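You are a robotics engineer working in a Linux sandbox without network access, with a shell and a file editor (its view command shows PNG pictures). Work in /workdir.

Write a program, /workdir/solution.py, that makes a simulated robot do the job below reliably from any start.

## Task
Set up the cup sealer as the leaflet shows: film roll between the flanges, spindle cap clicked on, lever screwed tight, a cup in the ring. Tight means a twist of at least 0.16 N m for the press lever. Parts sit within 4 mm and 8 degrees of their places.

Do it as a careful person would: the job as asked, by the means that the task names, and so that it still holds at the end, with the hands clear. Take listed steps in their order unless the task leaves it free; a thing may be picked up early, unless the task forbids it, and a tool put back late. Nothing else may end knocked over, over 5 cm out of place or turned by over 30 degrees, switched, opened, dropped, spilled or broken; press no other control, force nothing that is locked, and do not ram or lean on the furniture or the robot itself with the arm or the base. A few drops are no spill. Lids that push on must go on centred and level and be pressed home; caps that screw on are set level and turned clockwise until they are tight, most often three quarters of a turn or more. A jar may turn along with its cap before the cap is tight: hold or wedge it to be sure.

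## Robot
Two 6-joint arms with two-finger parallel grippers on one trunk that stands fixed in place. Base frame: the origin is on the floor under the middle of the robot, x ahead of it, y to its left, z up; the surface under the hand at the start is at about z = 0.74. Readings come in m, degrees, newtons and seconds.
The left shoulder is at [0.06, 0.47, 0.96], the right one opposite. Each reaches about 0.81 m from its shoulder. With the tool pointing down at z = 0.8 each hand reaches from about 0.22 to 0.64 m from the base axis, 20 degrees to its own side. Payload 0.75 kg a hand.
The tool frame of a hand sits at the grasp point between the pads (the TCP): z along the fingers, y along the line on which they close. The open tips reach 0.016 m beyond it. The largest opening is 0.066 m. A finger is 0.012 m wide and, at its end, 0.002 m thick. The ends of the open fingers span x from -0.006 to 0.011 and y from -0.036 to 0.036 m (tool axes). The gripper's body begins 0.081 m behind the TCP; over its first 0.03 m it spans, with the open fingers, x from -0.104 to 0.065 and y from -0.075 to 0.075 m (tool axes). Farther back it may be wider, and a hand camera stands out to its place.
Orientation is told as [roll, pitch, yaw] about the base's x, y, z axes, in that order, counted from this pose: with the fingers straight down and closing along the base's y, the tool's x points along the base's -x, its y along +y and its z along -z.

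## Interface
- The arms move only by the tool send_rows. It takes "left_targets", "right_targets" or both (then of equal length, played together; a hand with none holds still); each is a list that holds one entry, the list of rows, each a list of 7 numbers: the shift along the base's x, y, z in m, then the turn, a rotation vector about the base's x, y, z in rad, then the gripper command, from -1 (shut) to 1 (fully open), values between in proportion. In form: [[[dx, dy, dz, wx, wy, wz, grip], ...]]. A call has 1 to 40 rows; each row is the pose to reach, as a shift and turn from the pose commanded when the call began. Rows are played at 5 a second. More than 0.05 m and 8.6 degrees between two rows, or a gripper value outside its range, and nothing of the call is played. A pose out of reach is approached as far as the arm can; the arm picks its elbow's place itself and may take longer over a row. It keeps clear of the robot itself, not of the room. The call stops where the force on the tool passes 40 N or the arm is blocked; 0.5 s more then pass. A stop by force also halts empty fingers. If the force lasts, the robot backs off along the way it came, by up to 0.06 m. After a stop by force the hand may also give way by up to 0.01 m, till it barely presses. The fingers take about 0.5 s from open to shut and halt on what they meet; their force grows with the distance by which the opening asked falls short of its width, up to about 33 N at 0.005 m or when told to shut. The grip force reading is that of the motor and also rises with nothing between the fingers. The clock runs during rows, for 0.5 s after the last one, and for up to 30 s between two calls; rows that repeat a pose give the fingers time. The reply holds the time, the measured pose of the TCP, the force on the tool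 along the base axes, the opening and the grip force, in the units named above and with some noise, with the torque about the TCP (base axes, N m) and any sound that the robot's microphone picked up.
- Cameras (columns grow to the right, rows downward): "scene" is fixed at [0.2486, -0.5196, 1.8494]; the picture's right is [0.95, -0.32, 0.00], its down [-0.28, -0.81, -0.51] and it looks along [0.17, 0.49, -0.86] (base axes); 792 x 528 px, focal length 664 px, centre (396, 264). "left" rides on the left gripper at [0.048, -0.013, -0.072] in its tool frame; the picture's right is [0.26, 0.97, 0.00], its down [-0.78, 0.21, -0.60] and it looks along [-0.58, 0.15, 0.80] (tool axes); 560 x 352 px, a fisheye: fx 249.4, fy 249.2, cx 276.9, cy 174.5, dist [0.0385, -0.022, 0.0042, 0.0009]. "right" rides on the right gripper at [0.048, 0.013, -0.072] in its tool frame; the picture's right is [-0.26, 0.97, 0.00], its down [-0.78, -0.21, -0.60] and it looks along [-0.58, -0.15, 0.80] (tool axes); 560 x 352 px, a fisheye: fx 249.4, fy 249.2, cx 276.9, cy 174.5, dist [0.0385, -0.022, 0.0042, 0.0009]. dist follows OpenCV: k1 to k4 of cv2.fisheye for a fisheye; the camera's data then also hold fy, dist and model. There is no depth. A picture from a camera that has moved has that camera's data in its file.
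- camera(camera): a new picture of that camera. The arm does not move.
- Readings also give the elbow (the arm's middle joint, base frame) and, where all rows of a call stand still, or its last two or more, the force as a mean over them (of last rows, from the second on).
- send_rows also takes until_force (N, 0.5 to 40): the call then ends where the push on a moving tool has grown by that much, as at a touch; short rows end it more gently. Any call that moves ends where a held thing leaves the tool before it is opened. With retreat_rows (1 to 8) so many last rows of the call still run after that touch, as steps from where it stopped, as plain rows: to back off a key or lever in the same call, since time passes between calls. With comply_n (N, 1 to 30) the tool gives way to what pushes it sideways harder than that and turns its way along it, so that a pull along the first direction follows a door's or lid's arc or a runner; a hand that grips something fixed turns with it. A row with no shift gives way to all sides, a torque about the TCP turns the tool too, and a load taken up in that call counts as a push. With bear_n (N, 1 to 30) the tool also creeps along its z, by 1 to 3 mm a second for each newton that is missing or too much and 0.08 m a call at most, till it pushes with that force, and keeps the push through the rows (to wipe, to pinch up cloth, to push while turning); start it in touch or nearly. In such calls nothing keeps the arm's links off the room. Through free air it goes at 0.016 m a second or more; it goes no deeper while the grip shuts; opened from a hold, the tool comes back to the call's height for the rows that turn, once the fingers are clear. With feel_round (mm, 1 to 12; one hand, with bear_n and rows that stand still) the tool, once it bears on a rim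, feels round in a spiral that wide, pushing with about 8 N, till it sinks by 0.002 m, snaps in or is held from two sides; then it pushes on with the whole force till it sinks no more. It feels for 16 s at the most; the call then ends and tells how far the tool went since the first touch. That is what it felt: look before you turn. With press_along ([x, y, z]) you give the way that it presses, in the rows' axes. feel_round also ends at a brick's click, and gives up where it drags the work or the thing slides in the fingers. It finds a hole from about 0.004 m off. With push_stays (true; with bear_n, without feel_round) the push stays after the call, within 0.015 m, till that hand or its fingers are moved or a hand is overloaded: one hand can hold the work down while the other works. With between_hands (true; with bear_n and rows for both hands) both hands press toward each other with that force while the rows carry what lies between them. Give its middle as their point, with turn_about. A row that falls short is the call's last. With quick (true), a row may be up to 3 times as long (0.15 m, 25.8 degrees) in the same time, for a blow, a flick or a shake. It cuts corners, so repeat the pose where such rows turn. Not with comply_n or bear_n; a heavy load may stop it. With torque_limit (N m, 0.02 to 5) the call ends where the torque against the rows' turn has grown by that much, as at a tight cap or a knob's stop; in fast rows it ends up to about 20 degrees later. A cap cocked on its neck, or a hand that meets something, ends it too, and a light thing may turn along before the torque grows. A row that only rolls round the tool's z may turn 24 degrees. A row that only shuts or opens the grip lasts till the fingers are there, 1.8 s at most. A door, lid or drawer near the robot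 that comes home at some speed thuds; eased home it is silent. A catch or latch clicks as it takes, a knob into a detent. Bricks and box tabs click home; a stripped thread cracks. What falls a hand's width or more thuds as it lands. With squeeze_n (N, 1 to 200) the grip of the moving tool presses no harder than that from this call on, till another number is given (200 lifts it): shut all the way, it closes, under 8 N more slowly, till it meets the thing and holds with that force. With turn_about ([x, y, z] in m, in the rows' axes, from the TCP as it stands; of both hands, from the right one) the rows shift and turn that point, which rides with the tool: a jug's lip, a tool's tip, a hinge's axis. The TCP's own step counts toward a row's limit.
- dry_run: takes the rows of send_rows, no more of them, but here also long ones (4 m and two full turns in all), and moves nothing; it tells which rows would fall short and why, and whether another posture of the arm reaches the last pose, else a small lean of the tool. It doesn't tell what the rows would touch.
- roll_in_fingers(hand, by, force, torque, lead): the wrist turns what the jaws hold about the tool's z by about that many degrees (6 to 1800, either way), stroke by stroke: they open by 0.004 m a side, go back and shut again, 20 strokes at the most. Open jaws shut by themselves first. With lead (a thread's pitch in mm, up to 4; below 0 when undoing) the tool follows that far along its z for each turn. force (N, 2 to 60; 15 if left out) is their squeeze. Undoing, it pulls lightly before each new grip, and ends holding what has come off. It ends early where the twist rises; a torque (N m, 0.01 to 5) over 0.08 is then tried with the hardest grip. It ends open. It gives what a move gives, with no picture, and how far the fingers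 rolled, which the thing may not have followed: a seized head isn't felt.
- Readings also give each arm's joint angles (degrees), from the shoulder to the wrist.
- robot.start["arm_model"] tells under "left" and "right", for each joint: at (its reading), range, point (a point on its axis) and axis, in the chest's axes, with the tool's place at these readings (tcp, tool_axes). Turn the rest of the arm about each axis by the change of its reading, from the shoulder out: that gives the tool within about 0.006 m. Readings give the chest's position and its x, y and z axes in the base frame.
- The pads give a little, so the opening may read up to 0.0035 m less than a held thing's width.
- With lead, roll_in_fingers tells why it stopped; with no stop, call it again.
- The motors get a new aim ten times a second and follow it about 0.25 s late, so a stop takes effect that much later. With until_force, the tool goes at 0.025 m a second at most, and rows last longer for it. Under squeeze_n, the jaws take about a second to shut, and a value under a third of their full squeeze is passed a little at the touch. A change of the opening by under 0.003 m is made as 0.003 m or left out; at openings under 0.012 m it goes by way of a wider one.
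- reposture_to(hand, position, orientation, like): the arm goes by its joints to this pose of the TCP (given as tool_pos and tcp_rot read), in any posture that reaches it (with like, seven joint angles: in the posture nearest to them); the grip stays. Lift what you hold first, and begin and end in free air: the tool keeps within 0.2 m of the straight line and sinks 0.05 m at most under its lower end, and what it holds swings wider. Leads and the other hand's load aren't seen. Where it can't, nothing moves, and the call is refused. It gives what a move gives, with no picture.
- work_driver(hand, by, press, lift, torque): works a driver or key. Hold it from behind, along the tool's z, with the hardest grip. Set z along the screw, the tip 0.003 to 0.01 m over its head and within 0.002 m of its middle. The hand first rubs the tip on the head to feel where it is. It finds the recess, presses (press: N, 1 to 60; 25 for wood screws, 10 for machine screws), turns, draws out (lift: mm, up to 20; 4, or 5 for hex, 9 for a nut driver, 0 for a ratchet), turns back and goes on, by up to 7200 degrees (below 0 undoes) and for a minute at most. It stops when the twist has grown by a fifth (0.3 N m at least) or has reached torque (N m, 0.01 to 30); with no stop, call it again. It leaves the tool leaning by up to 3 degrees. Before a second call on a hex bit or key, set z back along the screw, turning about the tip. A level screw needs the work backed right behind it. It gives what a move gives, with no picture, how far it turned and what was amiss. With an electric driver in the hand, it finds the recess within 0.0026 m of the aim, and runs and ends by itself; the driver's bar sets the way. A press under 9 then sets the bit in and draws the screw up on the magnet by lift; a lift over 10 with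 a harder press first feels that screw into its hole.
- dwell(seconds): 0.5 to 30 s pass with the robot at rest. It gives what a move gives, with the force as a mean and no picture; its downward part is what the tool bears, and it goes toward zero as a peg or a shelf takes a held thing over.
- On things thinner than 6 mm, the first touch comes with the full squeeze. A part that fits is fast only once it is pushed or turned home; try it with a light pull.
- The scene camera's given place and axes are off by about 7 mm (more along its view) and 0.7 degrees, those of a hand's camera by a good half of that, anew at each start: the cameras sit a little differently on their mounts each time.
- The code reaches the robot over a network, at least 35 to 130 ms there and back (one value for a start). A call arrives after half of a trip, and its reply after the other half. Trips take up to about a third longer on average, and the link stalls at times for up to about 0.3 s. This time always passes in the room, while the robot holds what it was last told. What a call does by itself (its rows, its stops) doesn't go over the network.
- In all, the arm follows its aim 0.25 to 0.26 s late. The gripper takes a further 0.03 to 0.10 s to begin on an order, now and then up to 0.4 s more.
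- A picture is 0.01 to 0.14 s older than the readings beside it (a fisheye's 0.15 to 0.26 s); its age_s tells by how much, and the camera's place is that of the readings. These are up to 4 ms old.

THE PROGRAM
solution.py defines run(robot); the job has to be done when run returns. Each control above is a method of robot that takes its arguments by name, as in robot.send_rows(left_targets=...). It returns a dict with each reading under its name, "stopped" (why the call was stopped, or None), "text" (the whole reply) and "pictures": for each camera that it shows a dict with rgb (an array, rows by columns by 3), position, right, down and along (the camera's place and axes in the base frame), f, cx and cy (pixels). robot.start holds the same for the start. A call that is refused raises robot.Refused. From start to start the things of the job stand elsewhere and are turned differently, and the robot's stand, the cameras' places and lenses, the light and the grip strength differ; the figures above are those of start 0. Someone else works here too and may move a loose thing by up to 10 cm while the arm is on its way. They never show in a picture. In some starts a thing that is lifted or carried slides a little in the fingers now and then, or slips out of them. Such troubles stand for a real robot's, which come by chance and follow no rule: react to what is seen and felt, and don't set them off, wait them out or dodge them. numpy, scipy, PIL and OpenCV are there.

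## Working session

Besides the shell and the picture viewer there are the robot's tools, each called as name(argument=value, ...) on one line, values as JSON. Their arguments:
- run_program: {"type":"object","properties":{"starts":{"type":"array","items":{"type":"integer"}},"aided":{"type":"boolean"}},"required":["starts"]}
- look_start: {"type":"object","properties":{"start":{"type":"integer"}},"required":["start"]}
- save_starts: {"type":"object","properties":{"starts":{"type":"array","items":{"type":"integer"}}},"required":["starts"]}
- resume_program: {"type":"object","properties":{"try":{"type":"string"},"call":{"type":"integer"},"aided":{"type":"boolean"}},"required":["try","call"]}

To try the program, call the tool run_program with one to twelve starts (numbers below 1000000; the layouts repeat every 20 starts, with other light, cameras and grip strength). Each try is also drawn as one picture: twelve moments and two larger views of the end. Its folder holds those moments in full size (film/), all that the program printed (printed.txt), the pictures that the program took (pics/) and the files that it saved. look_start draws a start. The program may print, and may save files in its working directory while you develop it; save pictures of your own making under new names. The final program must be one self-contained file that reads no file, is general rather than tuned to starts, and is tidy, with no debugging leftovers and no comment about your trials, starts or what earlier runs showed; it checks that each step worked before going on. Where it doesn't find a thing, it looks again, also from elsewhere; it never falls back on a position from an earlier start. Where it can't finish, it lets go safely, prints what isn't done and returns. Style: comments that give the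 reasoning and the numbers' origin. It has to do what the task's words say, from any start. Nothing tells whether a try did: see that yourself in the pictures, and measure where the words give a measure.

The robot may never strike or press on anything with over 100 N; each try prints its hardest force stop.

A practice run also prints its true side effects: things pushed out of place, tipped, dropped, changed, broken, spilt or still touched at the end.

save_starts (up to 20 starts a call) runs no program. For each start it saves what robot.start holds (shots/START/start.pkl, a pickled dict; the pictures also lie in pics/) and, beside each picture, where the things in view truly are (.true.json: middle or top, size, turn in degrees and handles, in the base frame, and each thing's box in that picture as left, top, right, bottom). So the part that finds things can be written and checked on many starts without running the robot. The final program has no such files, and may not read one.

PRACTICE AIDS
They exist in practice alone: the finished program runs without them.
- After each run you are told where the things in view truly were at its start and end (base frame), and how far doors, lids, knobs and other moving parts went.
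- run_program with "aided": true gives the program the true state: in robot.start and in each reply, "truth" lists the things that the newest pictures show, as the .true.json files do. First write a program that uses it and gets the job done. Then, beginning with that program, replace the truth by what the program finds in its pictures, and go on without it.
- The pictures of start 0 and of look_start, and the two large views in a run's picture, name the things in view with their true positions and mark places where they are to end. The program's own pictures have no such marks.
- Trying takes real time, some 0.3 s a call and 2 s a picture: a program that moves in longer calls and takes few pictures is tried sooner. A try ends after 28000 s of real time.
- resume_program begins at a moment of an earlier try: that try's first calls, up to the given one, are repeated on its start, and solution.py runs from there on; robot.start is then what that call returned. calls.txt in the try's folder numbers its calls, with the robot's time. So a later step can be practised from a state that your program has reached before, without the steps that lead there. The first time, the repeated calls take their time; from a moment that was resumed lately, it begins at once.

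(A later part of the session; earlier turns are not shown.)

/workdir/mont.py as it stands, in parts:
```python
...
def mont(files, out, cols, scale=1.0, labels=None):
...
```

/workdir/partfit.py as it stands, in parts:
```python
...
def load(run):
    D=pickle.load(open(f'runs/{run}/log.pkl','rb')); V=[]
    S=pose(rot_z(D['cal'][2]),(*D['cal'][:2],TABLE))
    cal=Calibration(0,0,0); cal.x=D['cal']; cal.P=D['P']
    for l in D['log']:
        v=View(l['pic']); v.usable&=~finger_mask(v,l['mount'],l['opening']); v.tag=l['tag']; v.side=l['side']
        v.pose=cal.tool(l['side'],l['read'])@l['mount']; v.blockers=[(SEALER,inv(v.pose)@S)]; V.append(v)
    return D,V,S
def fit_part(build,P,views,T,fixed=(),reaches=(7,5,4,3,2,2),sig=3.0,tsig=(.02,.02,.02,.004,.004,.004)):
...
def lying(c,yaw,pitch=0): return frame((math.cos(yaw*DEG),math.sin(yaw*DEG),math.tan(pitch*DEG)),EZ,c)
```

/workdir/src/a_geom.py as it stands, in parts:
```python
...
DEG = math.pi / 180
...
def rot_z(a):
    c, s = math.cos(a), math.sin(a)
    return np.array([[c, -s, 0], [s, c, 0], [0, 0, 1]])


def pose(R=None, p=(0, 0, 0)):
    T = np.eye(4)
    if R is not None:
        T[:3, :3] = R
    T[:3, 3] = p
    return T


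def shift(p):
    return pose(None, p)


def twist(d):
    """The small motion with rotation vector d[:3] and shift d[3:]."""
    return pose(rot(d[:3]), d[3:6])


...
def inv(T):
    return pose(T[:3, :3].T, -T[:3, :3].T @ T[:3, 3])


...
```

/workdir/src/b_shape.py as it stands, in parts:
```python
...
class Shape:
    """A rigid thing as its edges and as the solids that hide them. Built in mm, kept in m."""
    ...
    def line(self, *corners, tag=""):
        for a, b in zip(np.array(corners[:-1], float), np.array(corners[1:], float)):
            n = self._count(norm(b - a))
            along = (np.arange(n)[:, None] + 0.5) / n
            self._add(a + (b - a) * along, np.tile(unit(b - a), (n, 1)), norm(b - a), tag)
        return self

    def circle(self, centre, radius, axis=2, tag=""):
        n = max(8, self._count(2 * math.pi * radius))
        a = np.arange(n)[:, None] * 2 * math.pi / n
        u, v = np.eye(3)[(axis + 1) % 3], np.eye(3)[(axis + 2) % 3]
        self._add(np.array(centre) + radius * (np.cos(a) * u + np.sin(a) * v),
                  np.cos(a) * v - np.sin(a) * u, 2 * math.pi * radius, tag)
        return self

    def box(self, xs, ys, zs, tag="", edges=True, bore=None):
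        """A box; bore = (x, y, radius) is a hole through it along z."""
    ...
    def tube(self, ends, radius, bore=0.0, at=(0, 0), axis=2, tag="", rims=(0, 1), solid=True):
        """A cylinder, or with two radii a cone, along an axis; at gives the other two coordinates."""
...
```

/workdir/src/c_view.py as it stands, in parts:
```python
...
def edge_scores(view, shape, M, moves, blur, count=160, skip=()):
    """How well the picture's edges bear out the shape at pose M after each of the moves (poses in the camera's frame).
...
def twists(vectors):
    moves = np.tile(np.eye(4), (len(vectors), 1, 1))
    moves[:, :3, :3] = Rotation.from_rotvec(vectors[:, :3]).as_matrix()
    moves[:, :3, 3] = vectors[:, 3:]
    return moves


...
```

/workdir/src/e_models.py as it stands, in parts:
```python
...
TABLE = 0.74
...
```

View /workdir/tmp/a.png

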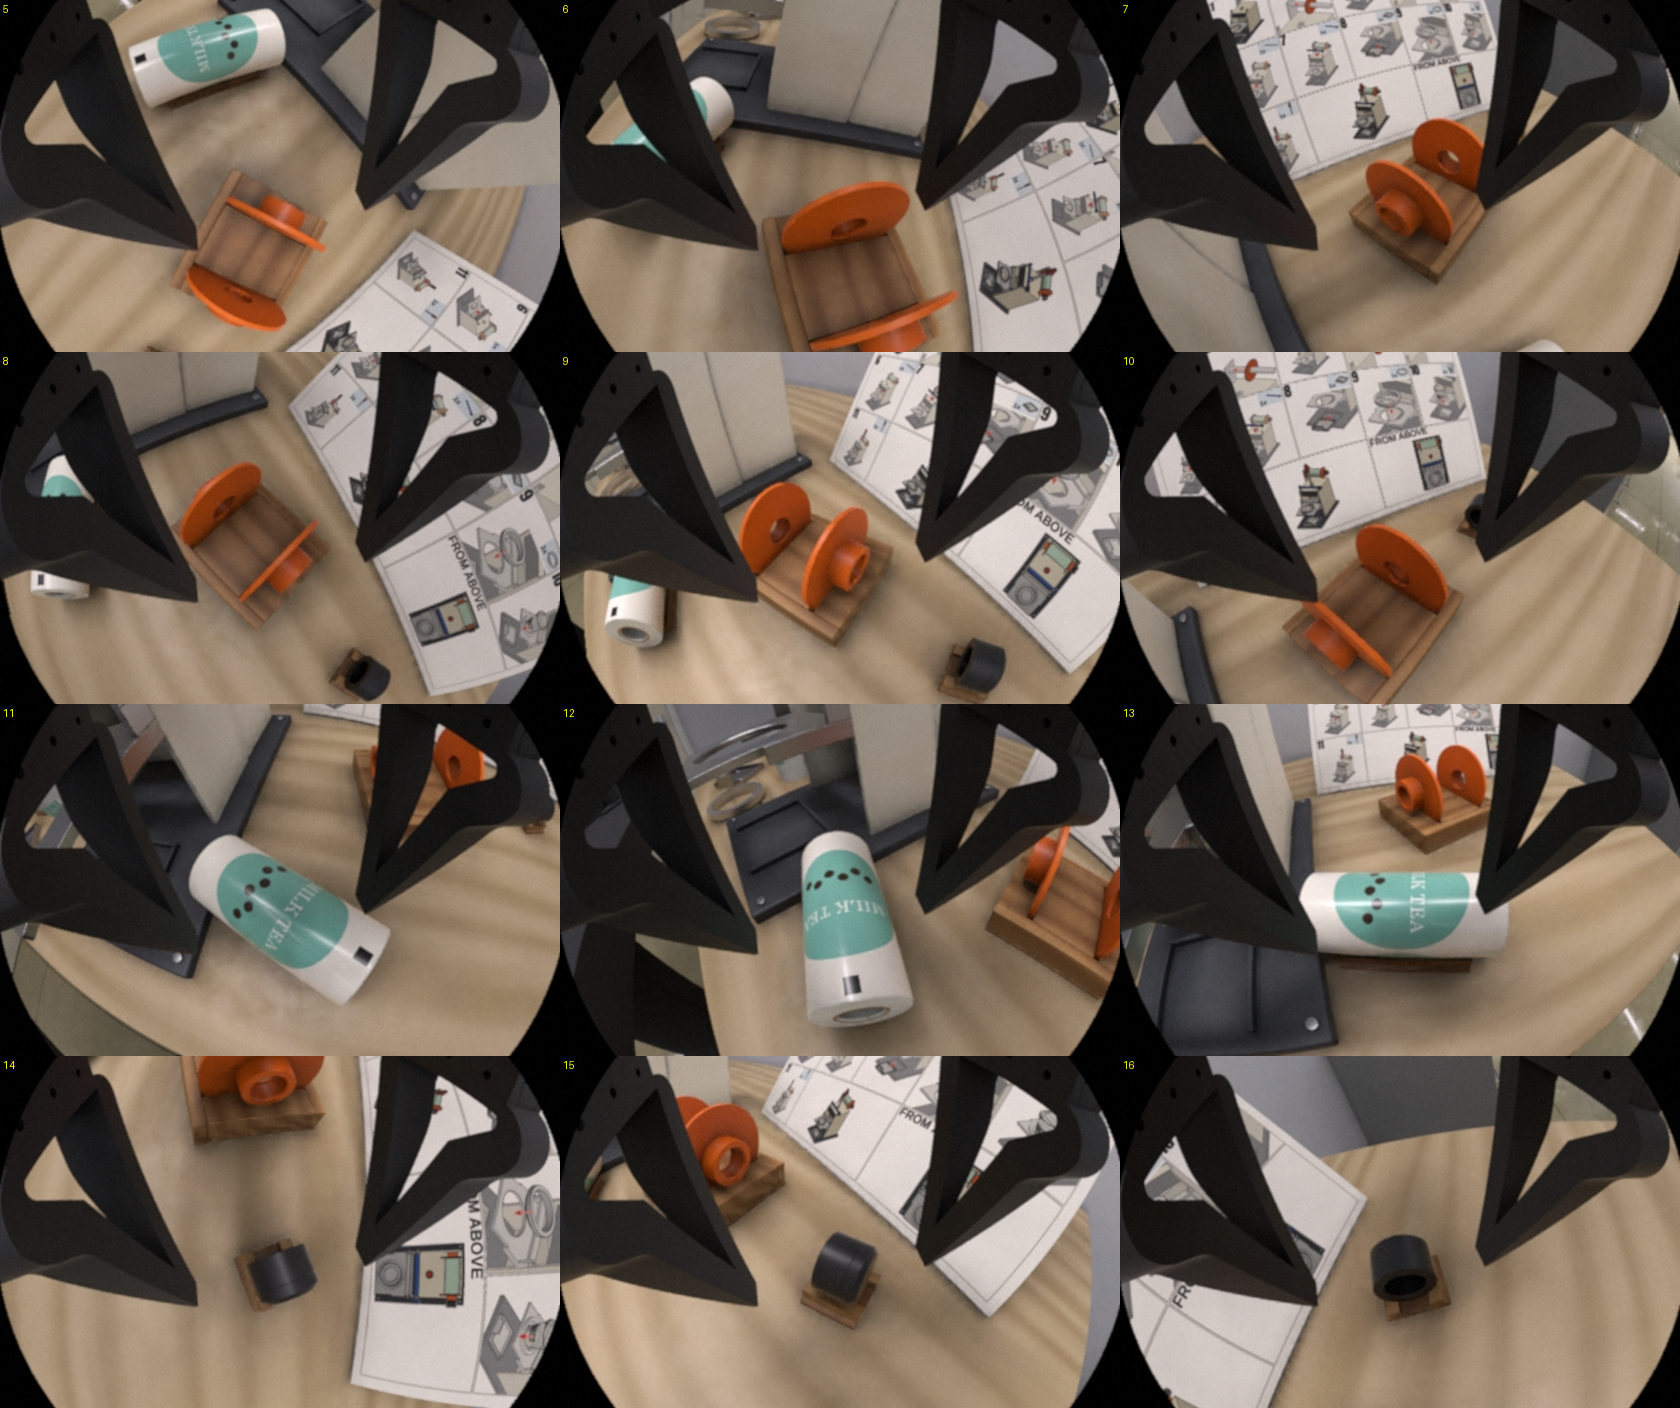

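```bash
cd /workdir && cat >> partfit.py <<'E'
def init_pose(shape,views,T,spread=(.05,.05,.05,.005,.005,.003)):
    """world-axes spread; multi-view search by lot"""
    lots=np.random.default_rng(0); sp=np.array(spread); Z=lots.normal(size=(4000,6))*1.3; c=T[:3,3]
    for blur in (4,3,2,1,1):
        W=shift(c)@twists(Z*sp)@shift(-c)
        sc=sum(edge_scores(v,shape,inv(v.pose)@T,inv(v.pose)@W@v.pose,blur) for v in views)
        best=Z[np.argsort(-sc)[:30]]; Z=np.r_[best,np.repeat(best,40,axis=0)+lots.normal(size=(1200,6))*.07*blur]
    return shift(c)@twist(best[0]*sp)@shift(-c)@T
E
cat > t.py <<'E'
from partfit import *
D,V,S=load('007_start8')
ims=[]
def flange(P):
    return Shape(2).tube((0,P['t']),P['R'],P['b']).tube((P['t'],P['h']),P['r'],P['b'],rims=(1,)).circle((0,0,P['t']),P['r'])
rack=Shape().box((-52,52),(-60,60),(0,27))
Tr=pose(rot_z(15*DEG),(.536,-.275,TABLE)); Tr=init_pose(rack,V[5:11],Tr,(.001,.001,.05,.005,.005,.002))
ims+=fit_part(lambda P:Shape().box((-P['a'],P['a']),(-P['b'],P['b']),(0,P['h'])),dict(a=52,b=60,h=27),V[5:11],Tr)[:4]
for v in V[5:11]: v.blockers.append((rack,inv(v.pose)@Tr))
P=dict(t=4.5,R=44,b=12.5,h=20,r=19)
for c,yaw in (((.525,-.235,.788),105),((.547,-.314,.788),-75)):
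    T=lying(c,yaw)@shift((0,0,-.010)); T=init_pose(flange(P),V[5:11],T)
    ims+=fit_part(flange,P,V[5:11],T,sig=2,reaches=(4,3,2,2))[:6]
def roll(P): return Shape(2).tube((-P['l'],P['l']),P['R'],P['b'])
P=dict(l=65,R=28.5,b=13)
T=init_pose(roll(P),V[11:14]+V[5:6],lying((.377,-.178,.776),69))
ims+=fit_part(roll,P,V[11:14]+V[5:6],T,reaches=(4,3,2,2))
def cap(P): return Shape(1.5).tube((0,P['l']),P['R']).circle((0,0,P['l']),P['b'])
P=dict(l=27,R=19,b=12.5)
T=init_pose(cap(P),V[14:17]+V[9:10],lying((.56,-.443,.768),109)@shift((0,0,-.0135)))
ims+=fit_part(cap,P,V[14:17]+V[9:10],T,reaches=(4,3,2,2))
mont(ims,'tmp/a.png',6)
E
python3 t.py
```

```text
a=51.2(0.2) b=59.7(0.2) h=25.8(0.6) | at [ 537.1 -278.5  739.7] [-0.008 -0.002  1.   ]
   share [0.64, 0.61, 0.67, 0.61, 0.61, 0.65]
t=4.1(0.1) R=44.3(0.2) b=13.3(0.2) h=20.2(0.2) r=18.5(0.2) | at [ 529.3 -248.8  787.4] [-0.254  0.967 -0.038]
   share [0.75, 0.75, 0.73, 0.73, 0.77, 0.81]
t=3.9(0.1) R=44.4(0.2) b=13.6(0.2) h=19.9(0.2) r=18.6(0.2) | at [ 544.9 -308.4  787.4] [ 0.251 -0.967 -0.034]
   share [0.72, 0.74, 0.78, 0.82, 0.69, 0.78]
l=64.5(0.3) R=29.0(0.1) b=12.9(0.4) | at [ 379.9 -181.   774.9] [ 0.371  0.929 -0.003]
   share [0.81, 0.79, 0.82, 0.84]
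l=25.9(0.2) R=18.1(0.1) b=12.0(0.2) | at [ 563.5 -458.5  766.8] [-0.326  0.945 -0.002]
   share [0.77, 0.69, 0.74, 0.69]
```

View /workdir/tmp/a.png

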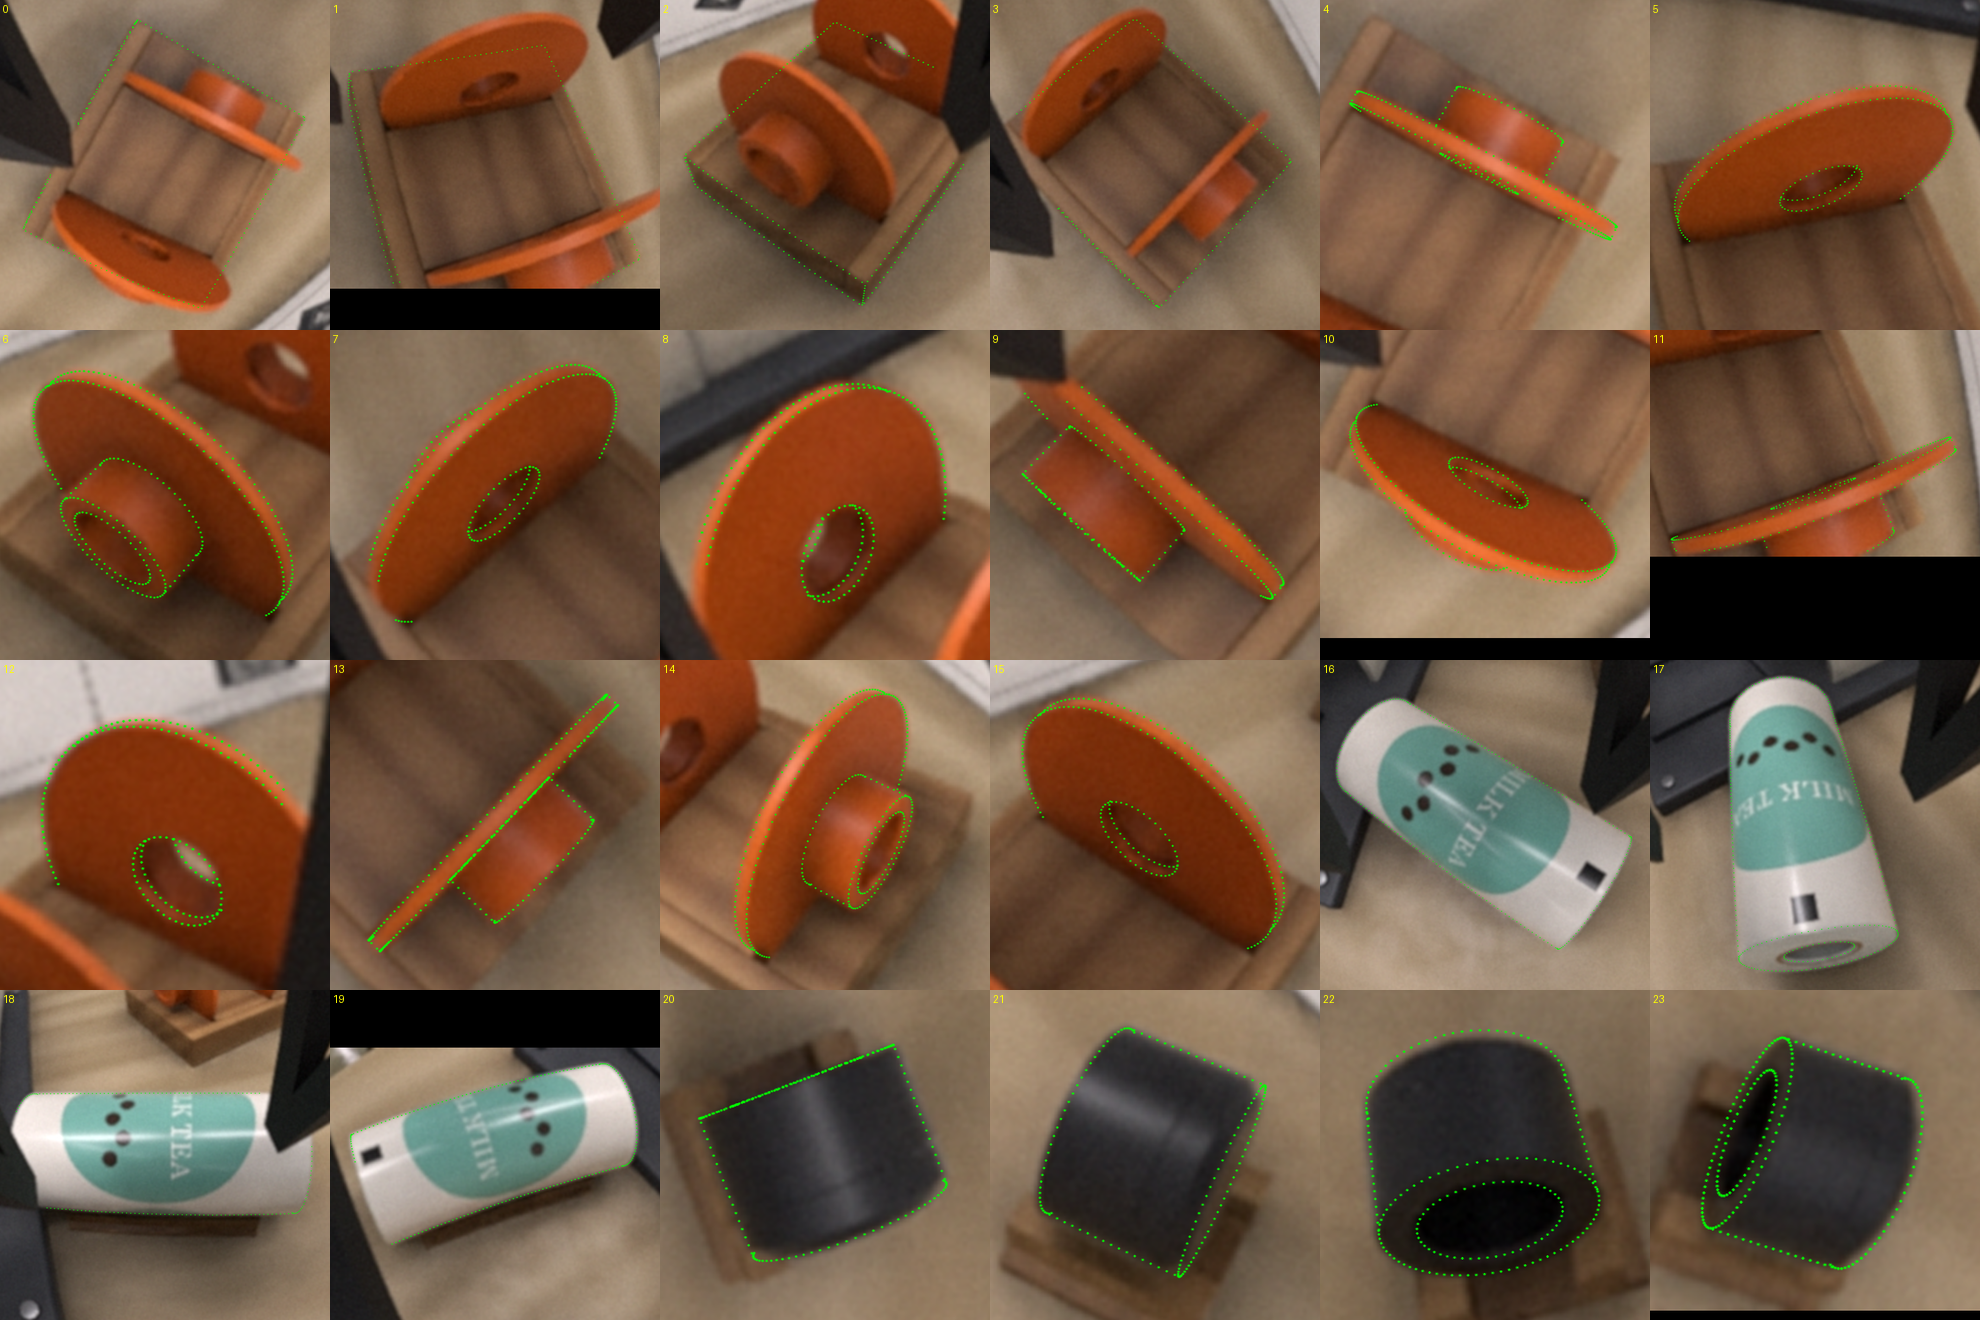

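```bash
cd /workdir && cat > t.py <<'E'
from partfit import *
T=pickle.load(open('tmp/truth.pkl','rb'))
import collections
C=collections.defaultdict(collections.Counter)
for s in T:
    for t in T[s]: C[t['name']][tuple(t['size'])]+=1
for k in C: print(k,dict(C[k]))
D,V,S=load('007_start8')
mont([Image.fromarray(v.rgb).rotate(180) for v in V[24:35]+V[41:42]],'tmp/a.png',3,1.0,list(range(24,35))+[41])
E
python3 t.py
```

```text
orange flange {(0.088, 0.088, 0.02): 40}
film roll {(0.057, 0.057, 0.13): 20}
steel roller {(0.016, 0.016, 0.182): 20}
blue winder {(0.03, 0.03, 0.2): 20}
drip pan {(0.1, 0.099, 0.032): 20}
cup ring {(0.112, 0.112, 0.02): 20}
plastic cup {(0.096, 0.096, 0.105): 20}
spindle cap {(0.038, 0.038, 0.027): 20}
press lever {(0.03, 0.03, 0.2): 20}
roll rest {(0.1, 0.056, 0.012): 20}
cap rest {(0.04, 0.044, 0.012): 5}
flange rest {(0.12, 0.104, 0.027): 6}
```

View /workdir/tmp/a.png

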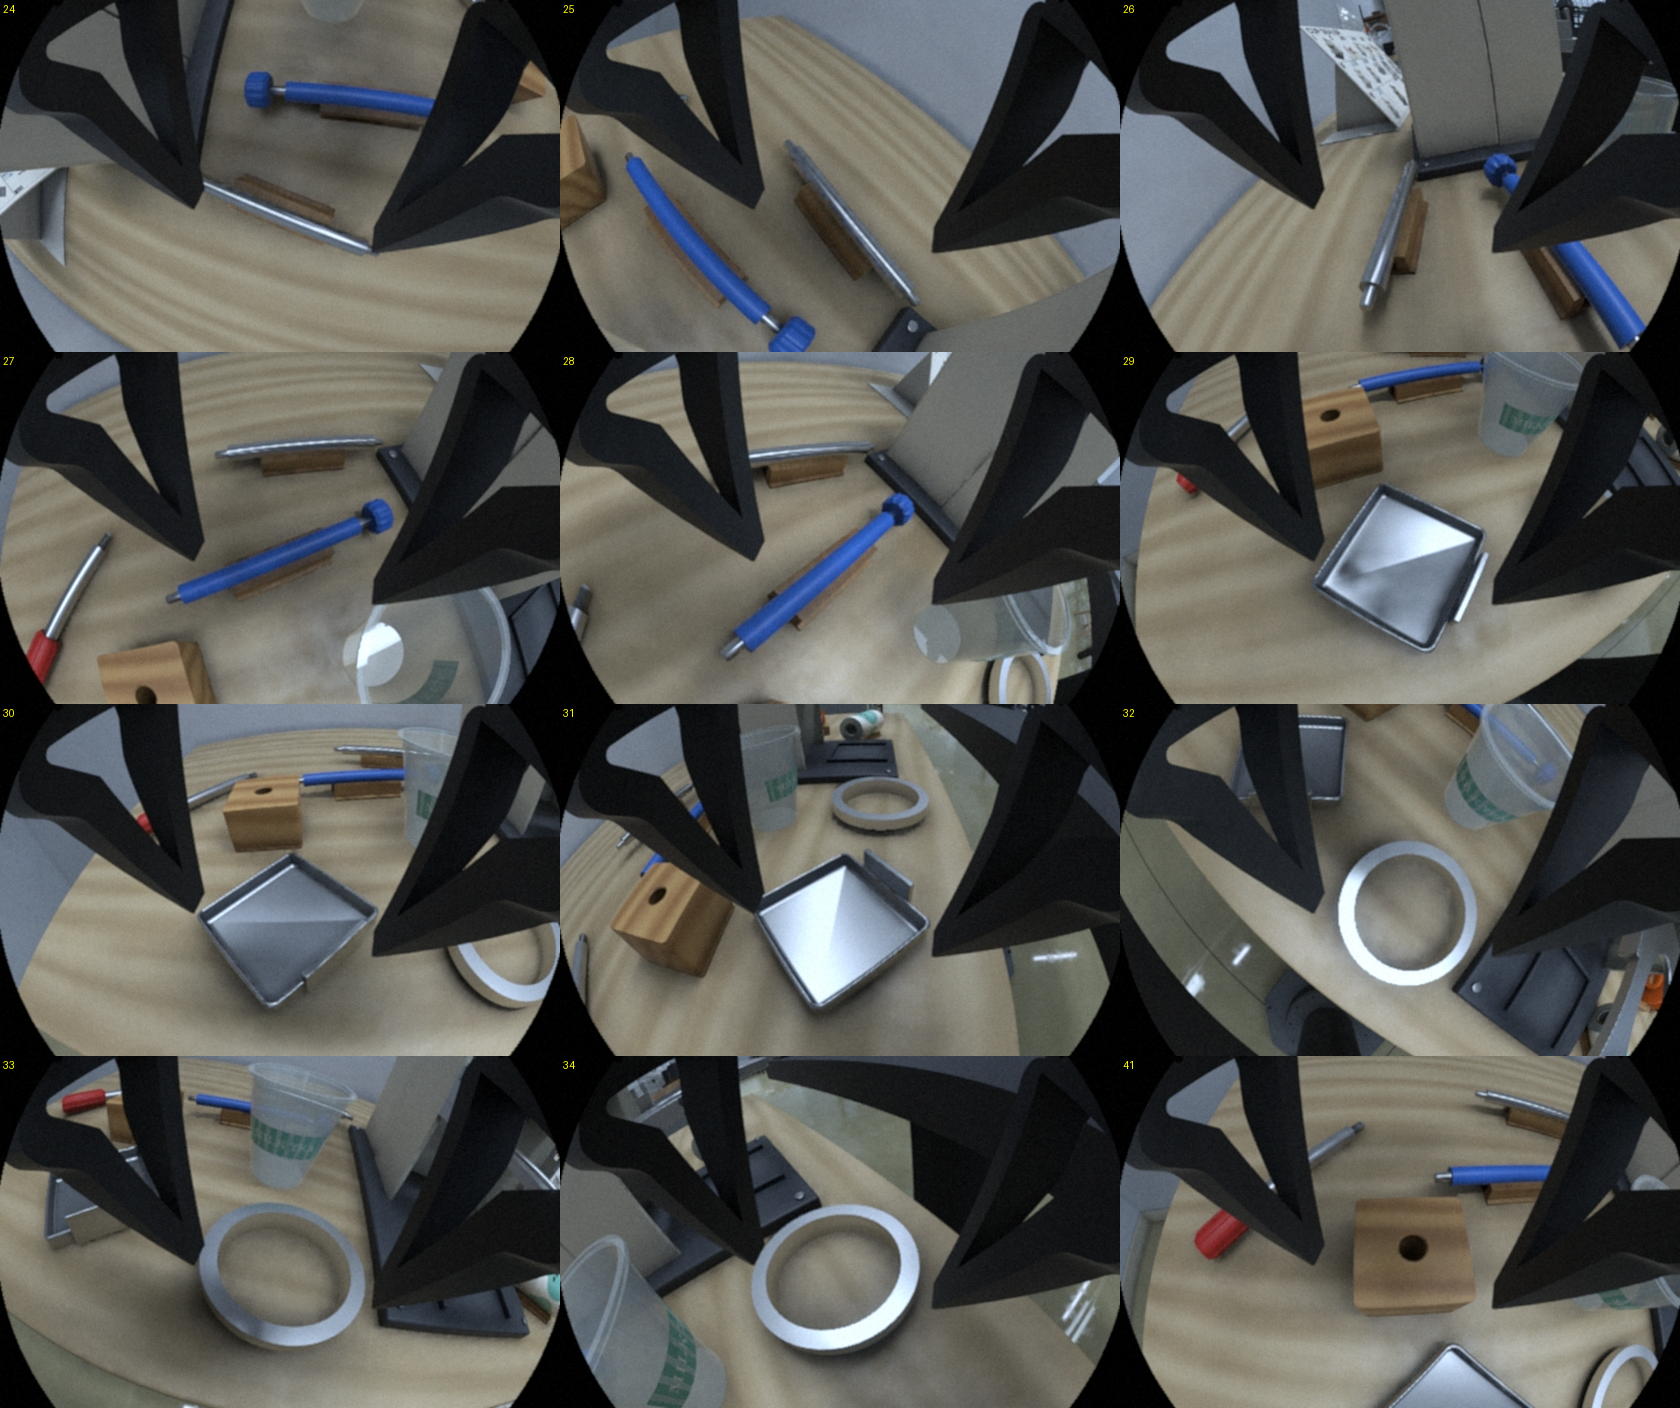

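```bash
cd /workdir && cat > t.py <<'E'
from partfit import *
D,V,S=load('007_start8')
ims=[]
def roller(P): return Shape(2).tube((-P['l'],P['l']),P['R']).tube((-P['L'],P['L']),P['r'])
P=dict(l=77,R=8,L=91,r=4)
vs=V[24:29]
T=init_pose(roller(P),vs,lying((.674,.198,.766),80),(.01,.01,.1,.005,.005,.002))
ims+=fit_part(roller,P,vs,T,reaches=(3,2,2),sig=2)[:3]
def winder(P): return Shape(2).tube((-P['l'],P['l']),P['R']).tube((-P['k0'],P['L']),P['r']).tube((-P['k1'],-P['k0']),P['K'])
P=dict(l=77,R=9,L=91,r=4,k0=91,k1=109,K=15)
T=init_pose(winder(P),vs,lying((.568,.264,.766),95),(.01,.01,.1,.005,.005,.002))
ims+=fit_part(winder,P,vs,T,reaches=(3,2,2),sig=2)[:5]
def pan(P):
    a,b,h=P['a'],P['b'],P['h']; w=P['w']
    s=Shape(2)
    for sx in(-1,1):
        s.box((sx*a,sx*(a-w)),(-b,b),(0,h),edges=False).box((-a,a),(sx*b,sx*(b-w)),(0,h),edges=False)
    c=4
    for (aa,bb,z) in ((a,b,h),(a-w,b-w,P['f']),(a-P['i'],b-P['i'],0)):
        for sx in(-1,1): s.line((sx*aa,-bb+c,z),(sx*aa,bb-c,z)).line((-aa+c,sx*bb,z),(aa-c,sx*bb,z))
    s.box((-a,a),(-b,b),(0,P['f']),edges=False)
    return s.box((-P['t0'],-P['t1']),(-P['tw'],P['tw']),(P['tz'],P['th']))
P=dict(a=46,b=49.5,h=16,w=1.5,f=1.5,i=0,t0=54,t1=51,tw=25,tz=4,th=32)
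vs=V[29:34]
best=None
for yaw in (-47,43,133,223):
    T=init_pose(pan(P),vs,pose(rot_z(yaw*DEG),(.365,.356,TABLE))@shift((.004,0,0)),(.001,.001,.05,.005,.005,.001))
    sc=sum(edge_scores(v,pan(P),inv(v.pose)@T,[np.eye(4)],1)[0] for v in vs); print(yaw,sc)
    if best is None or sc>best[0]: best=(sc,T)
ims+=fit_part(pan,P,vs,best[1],reaches=(4,3,2,2),sig=2,fixed=('i',),tsig=(.01,.01,.02,.004,.004,.001))[:5]
mont([i.resize((480,480)) for i in ims],'tmp/a.png',4)
E
python3 t.py
```

```text
l=77.2(0.4) R=6.7(0.1) L=90.1(0.5) r=2.3(0.2) | at [678.5 192.3 766.9] [0.183 0.983 0.002]
   share [0.75, 0.68, 0.62, 0.66, 0.72]
l=77.1(0.3) R=7.8(0.0) L=90.3(0.4) r=3.6(0.1) k0=89.4(0.4) k1=107.6(0.4) K=14.4(0.2) | at [573.5 259.2 765.1] [-0.077  0.997  0.005]
   share [0.73, 0.71, 0.73, 0.74, 0.74]
-47 1.6000144
43 2.1926713
133 1.5170616
223 1.828434
a=45.8(0.2) b=48.9(0.2) h=14.7(0.4) w=2.5(0.1) f=1.8(0.4) t0=51.7(0.2) t1=51.7(0.2) tw=24.2(0.2) tz=0.6(0.5) th=31.5(0.4) | at [372.1 354.6 739.6] [0.    0.006 1.   ]
   share [0.78, 0.78, 0.78, 0.77, 0.74]
```

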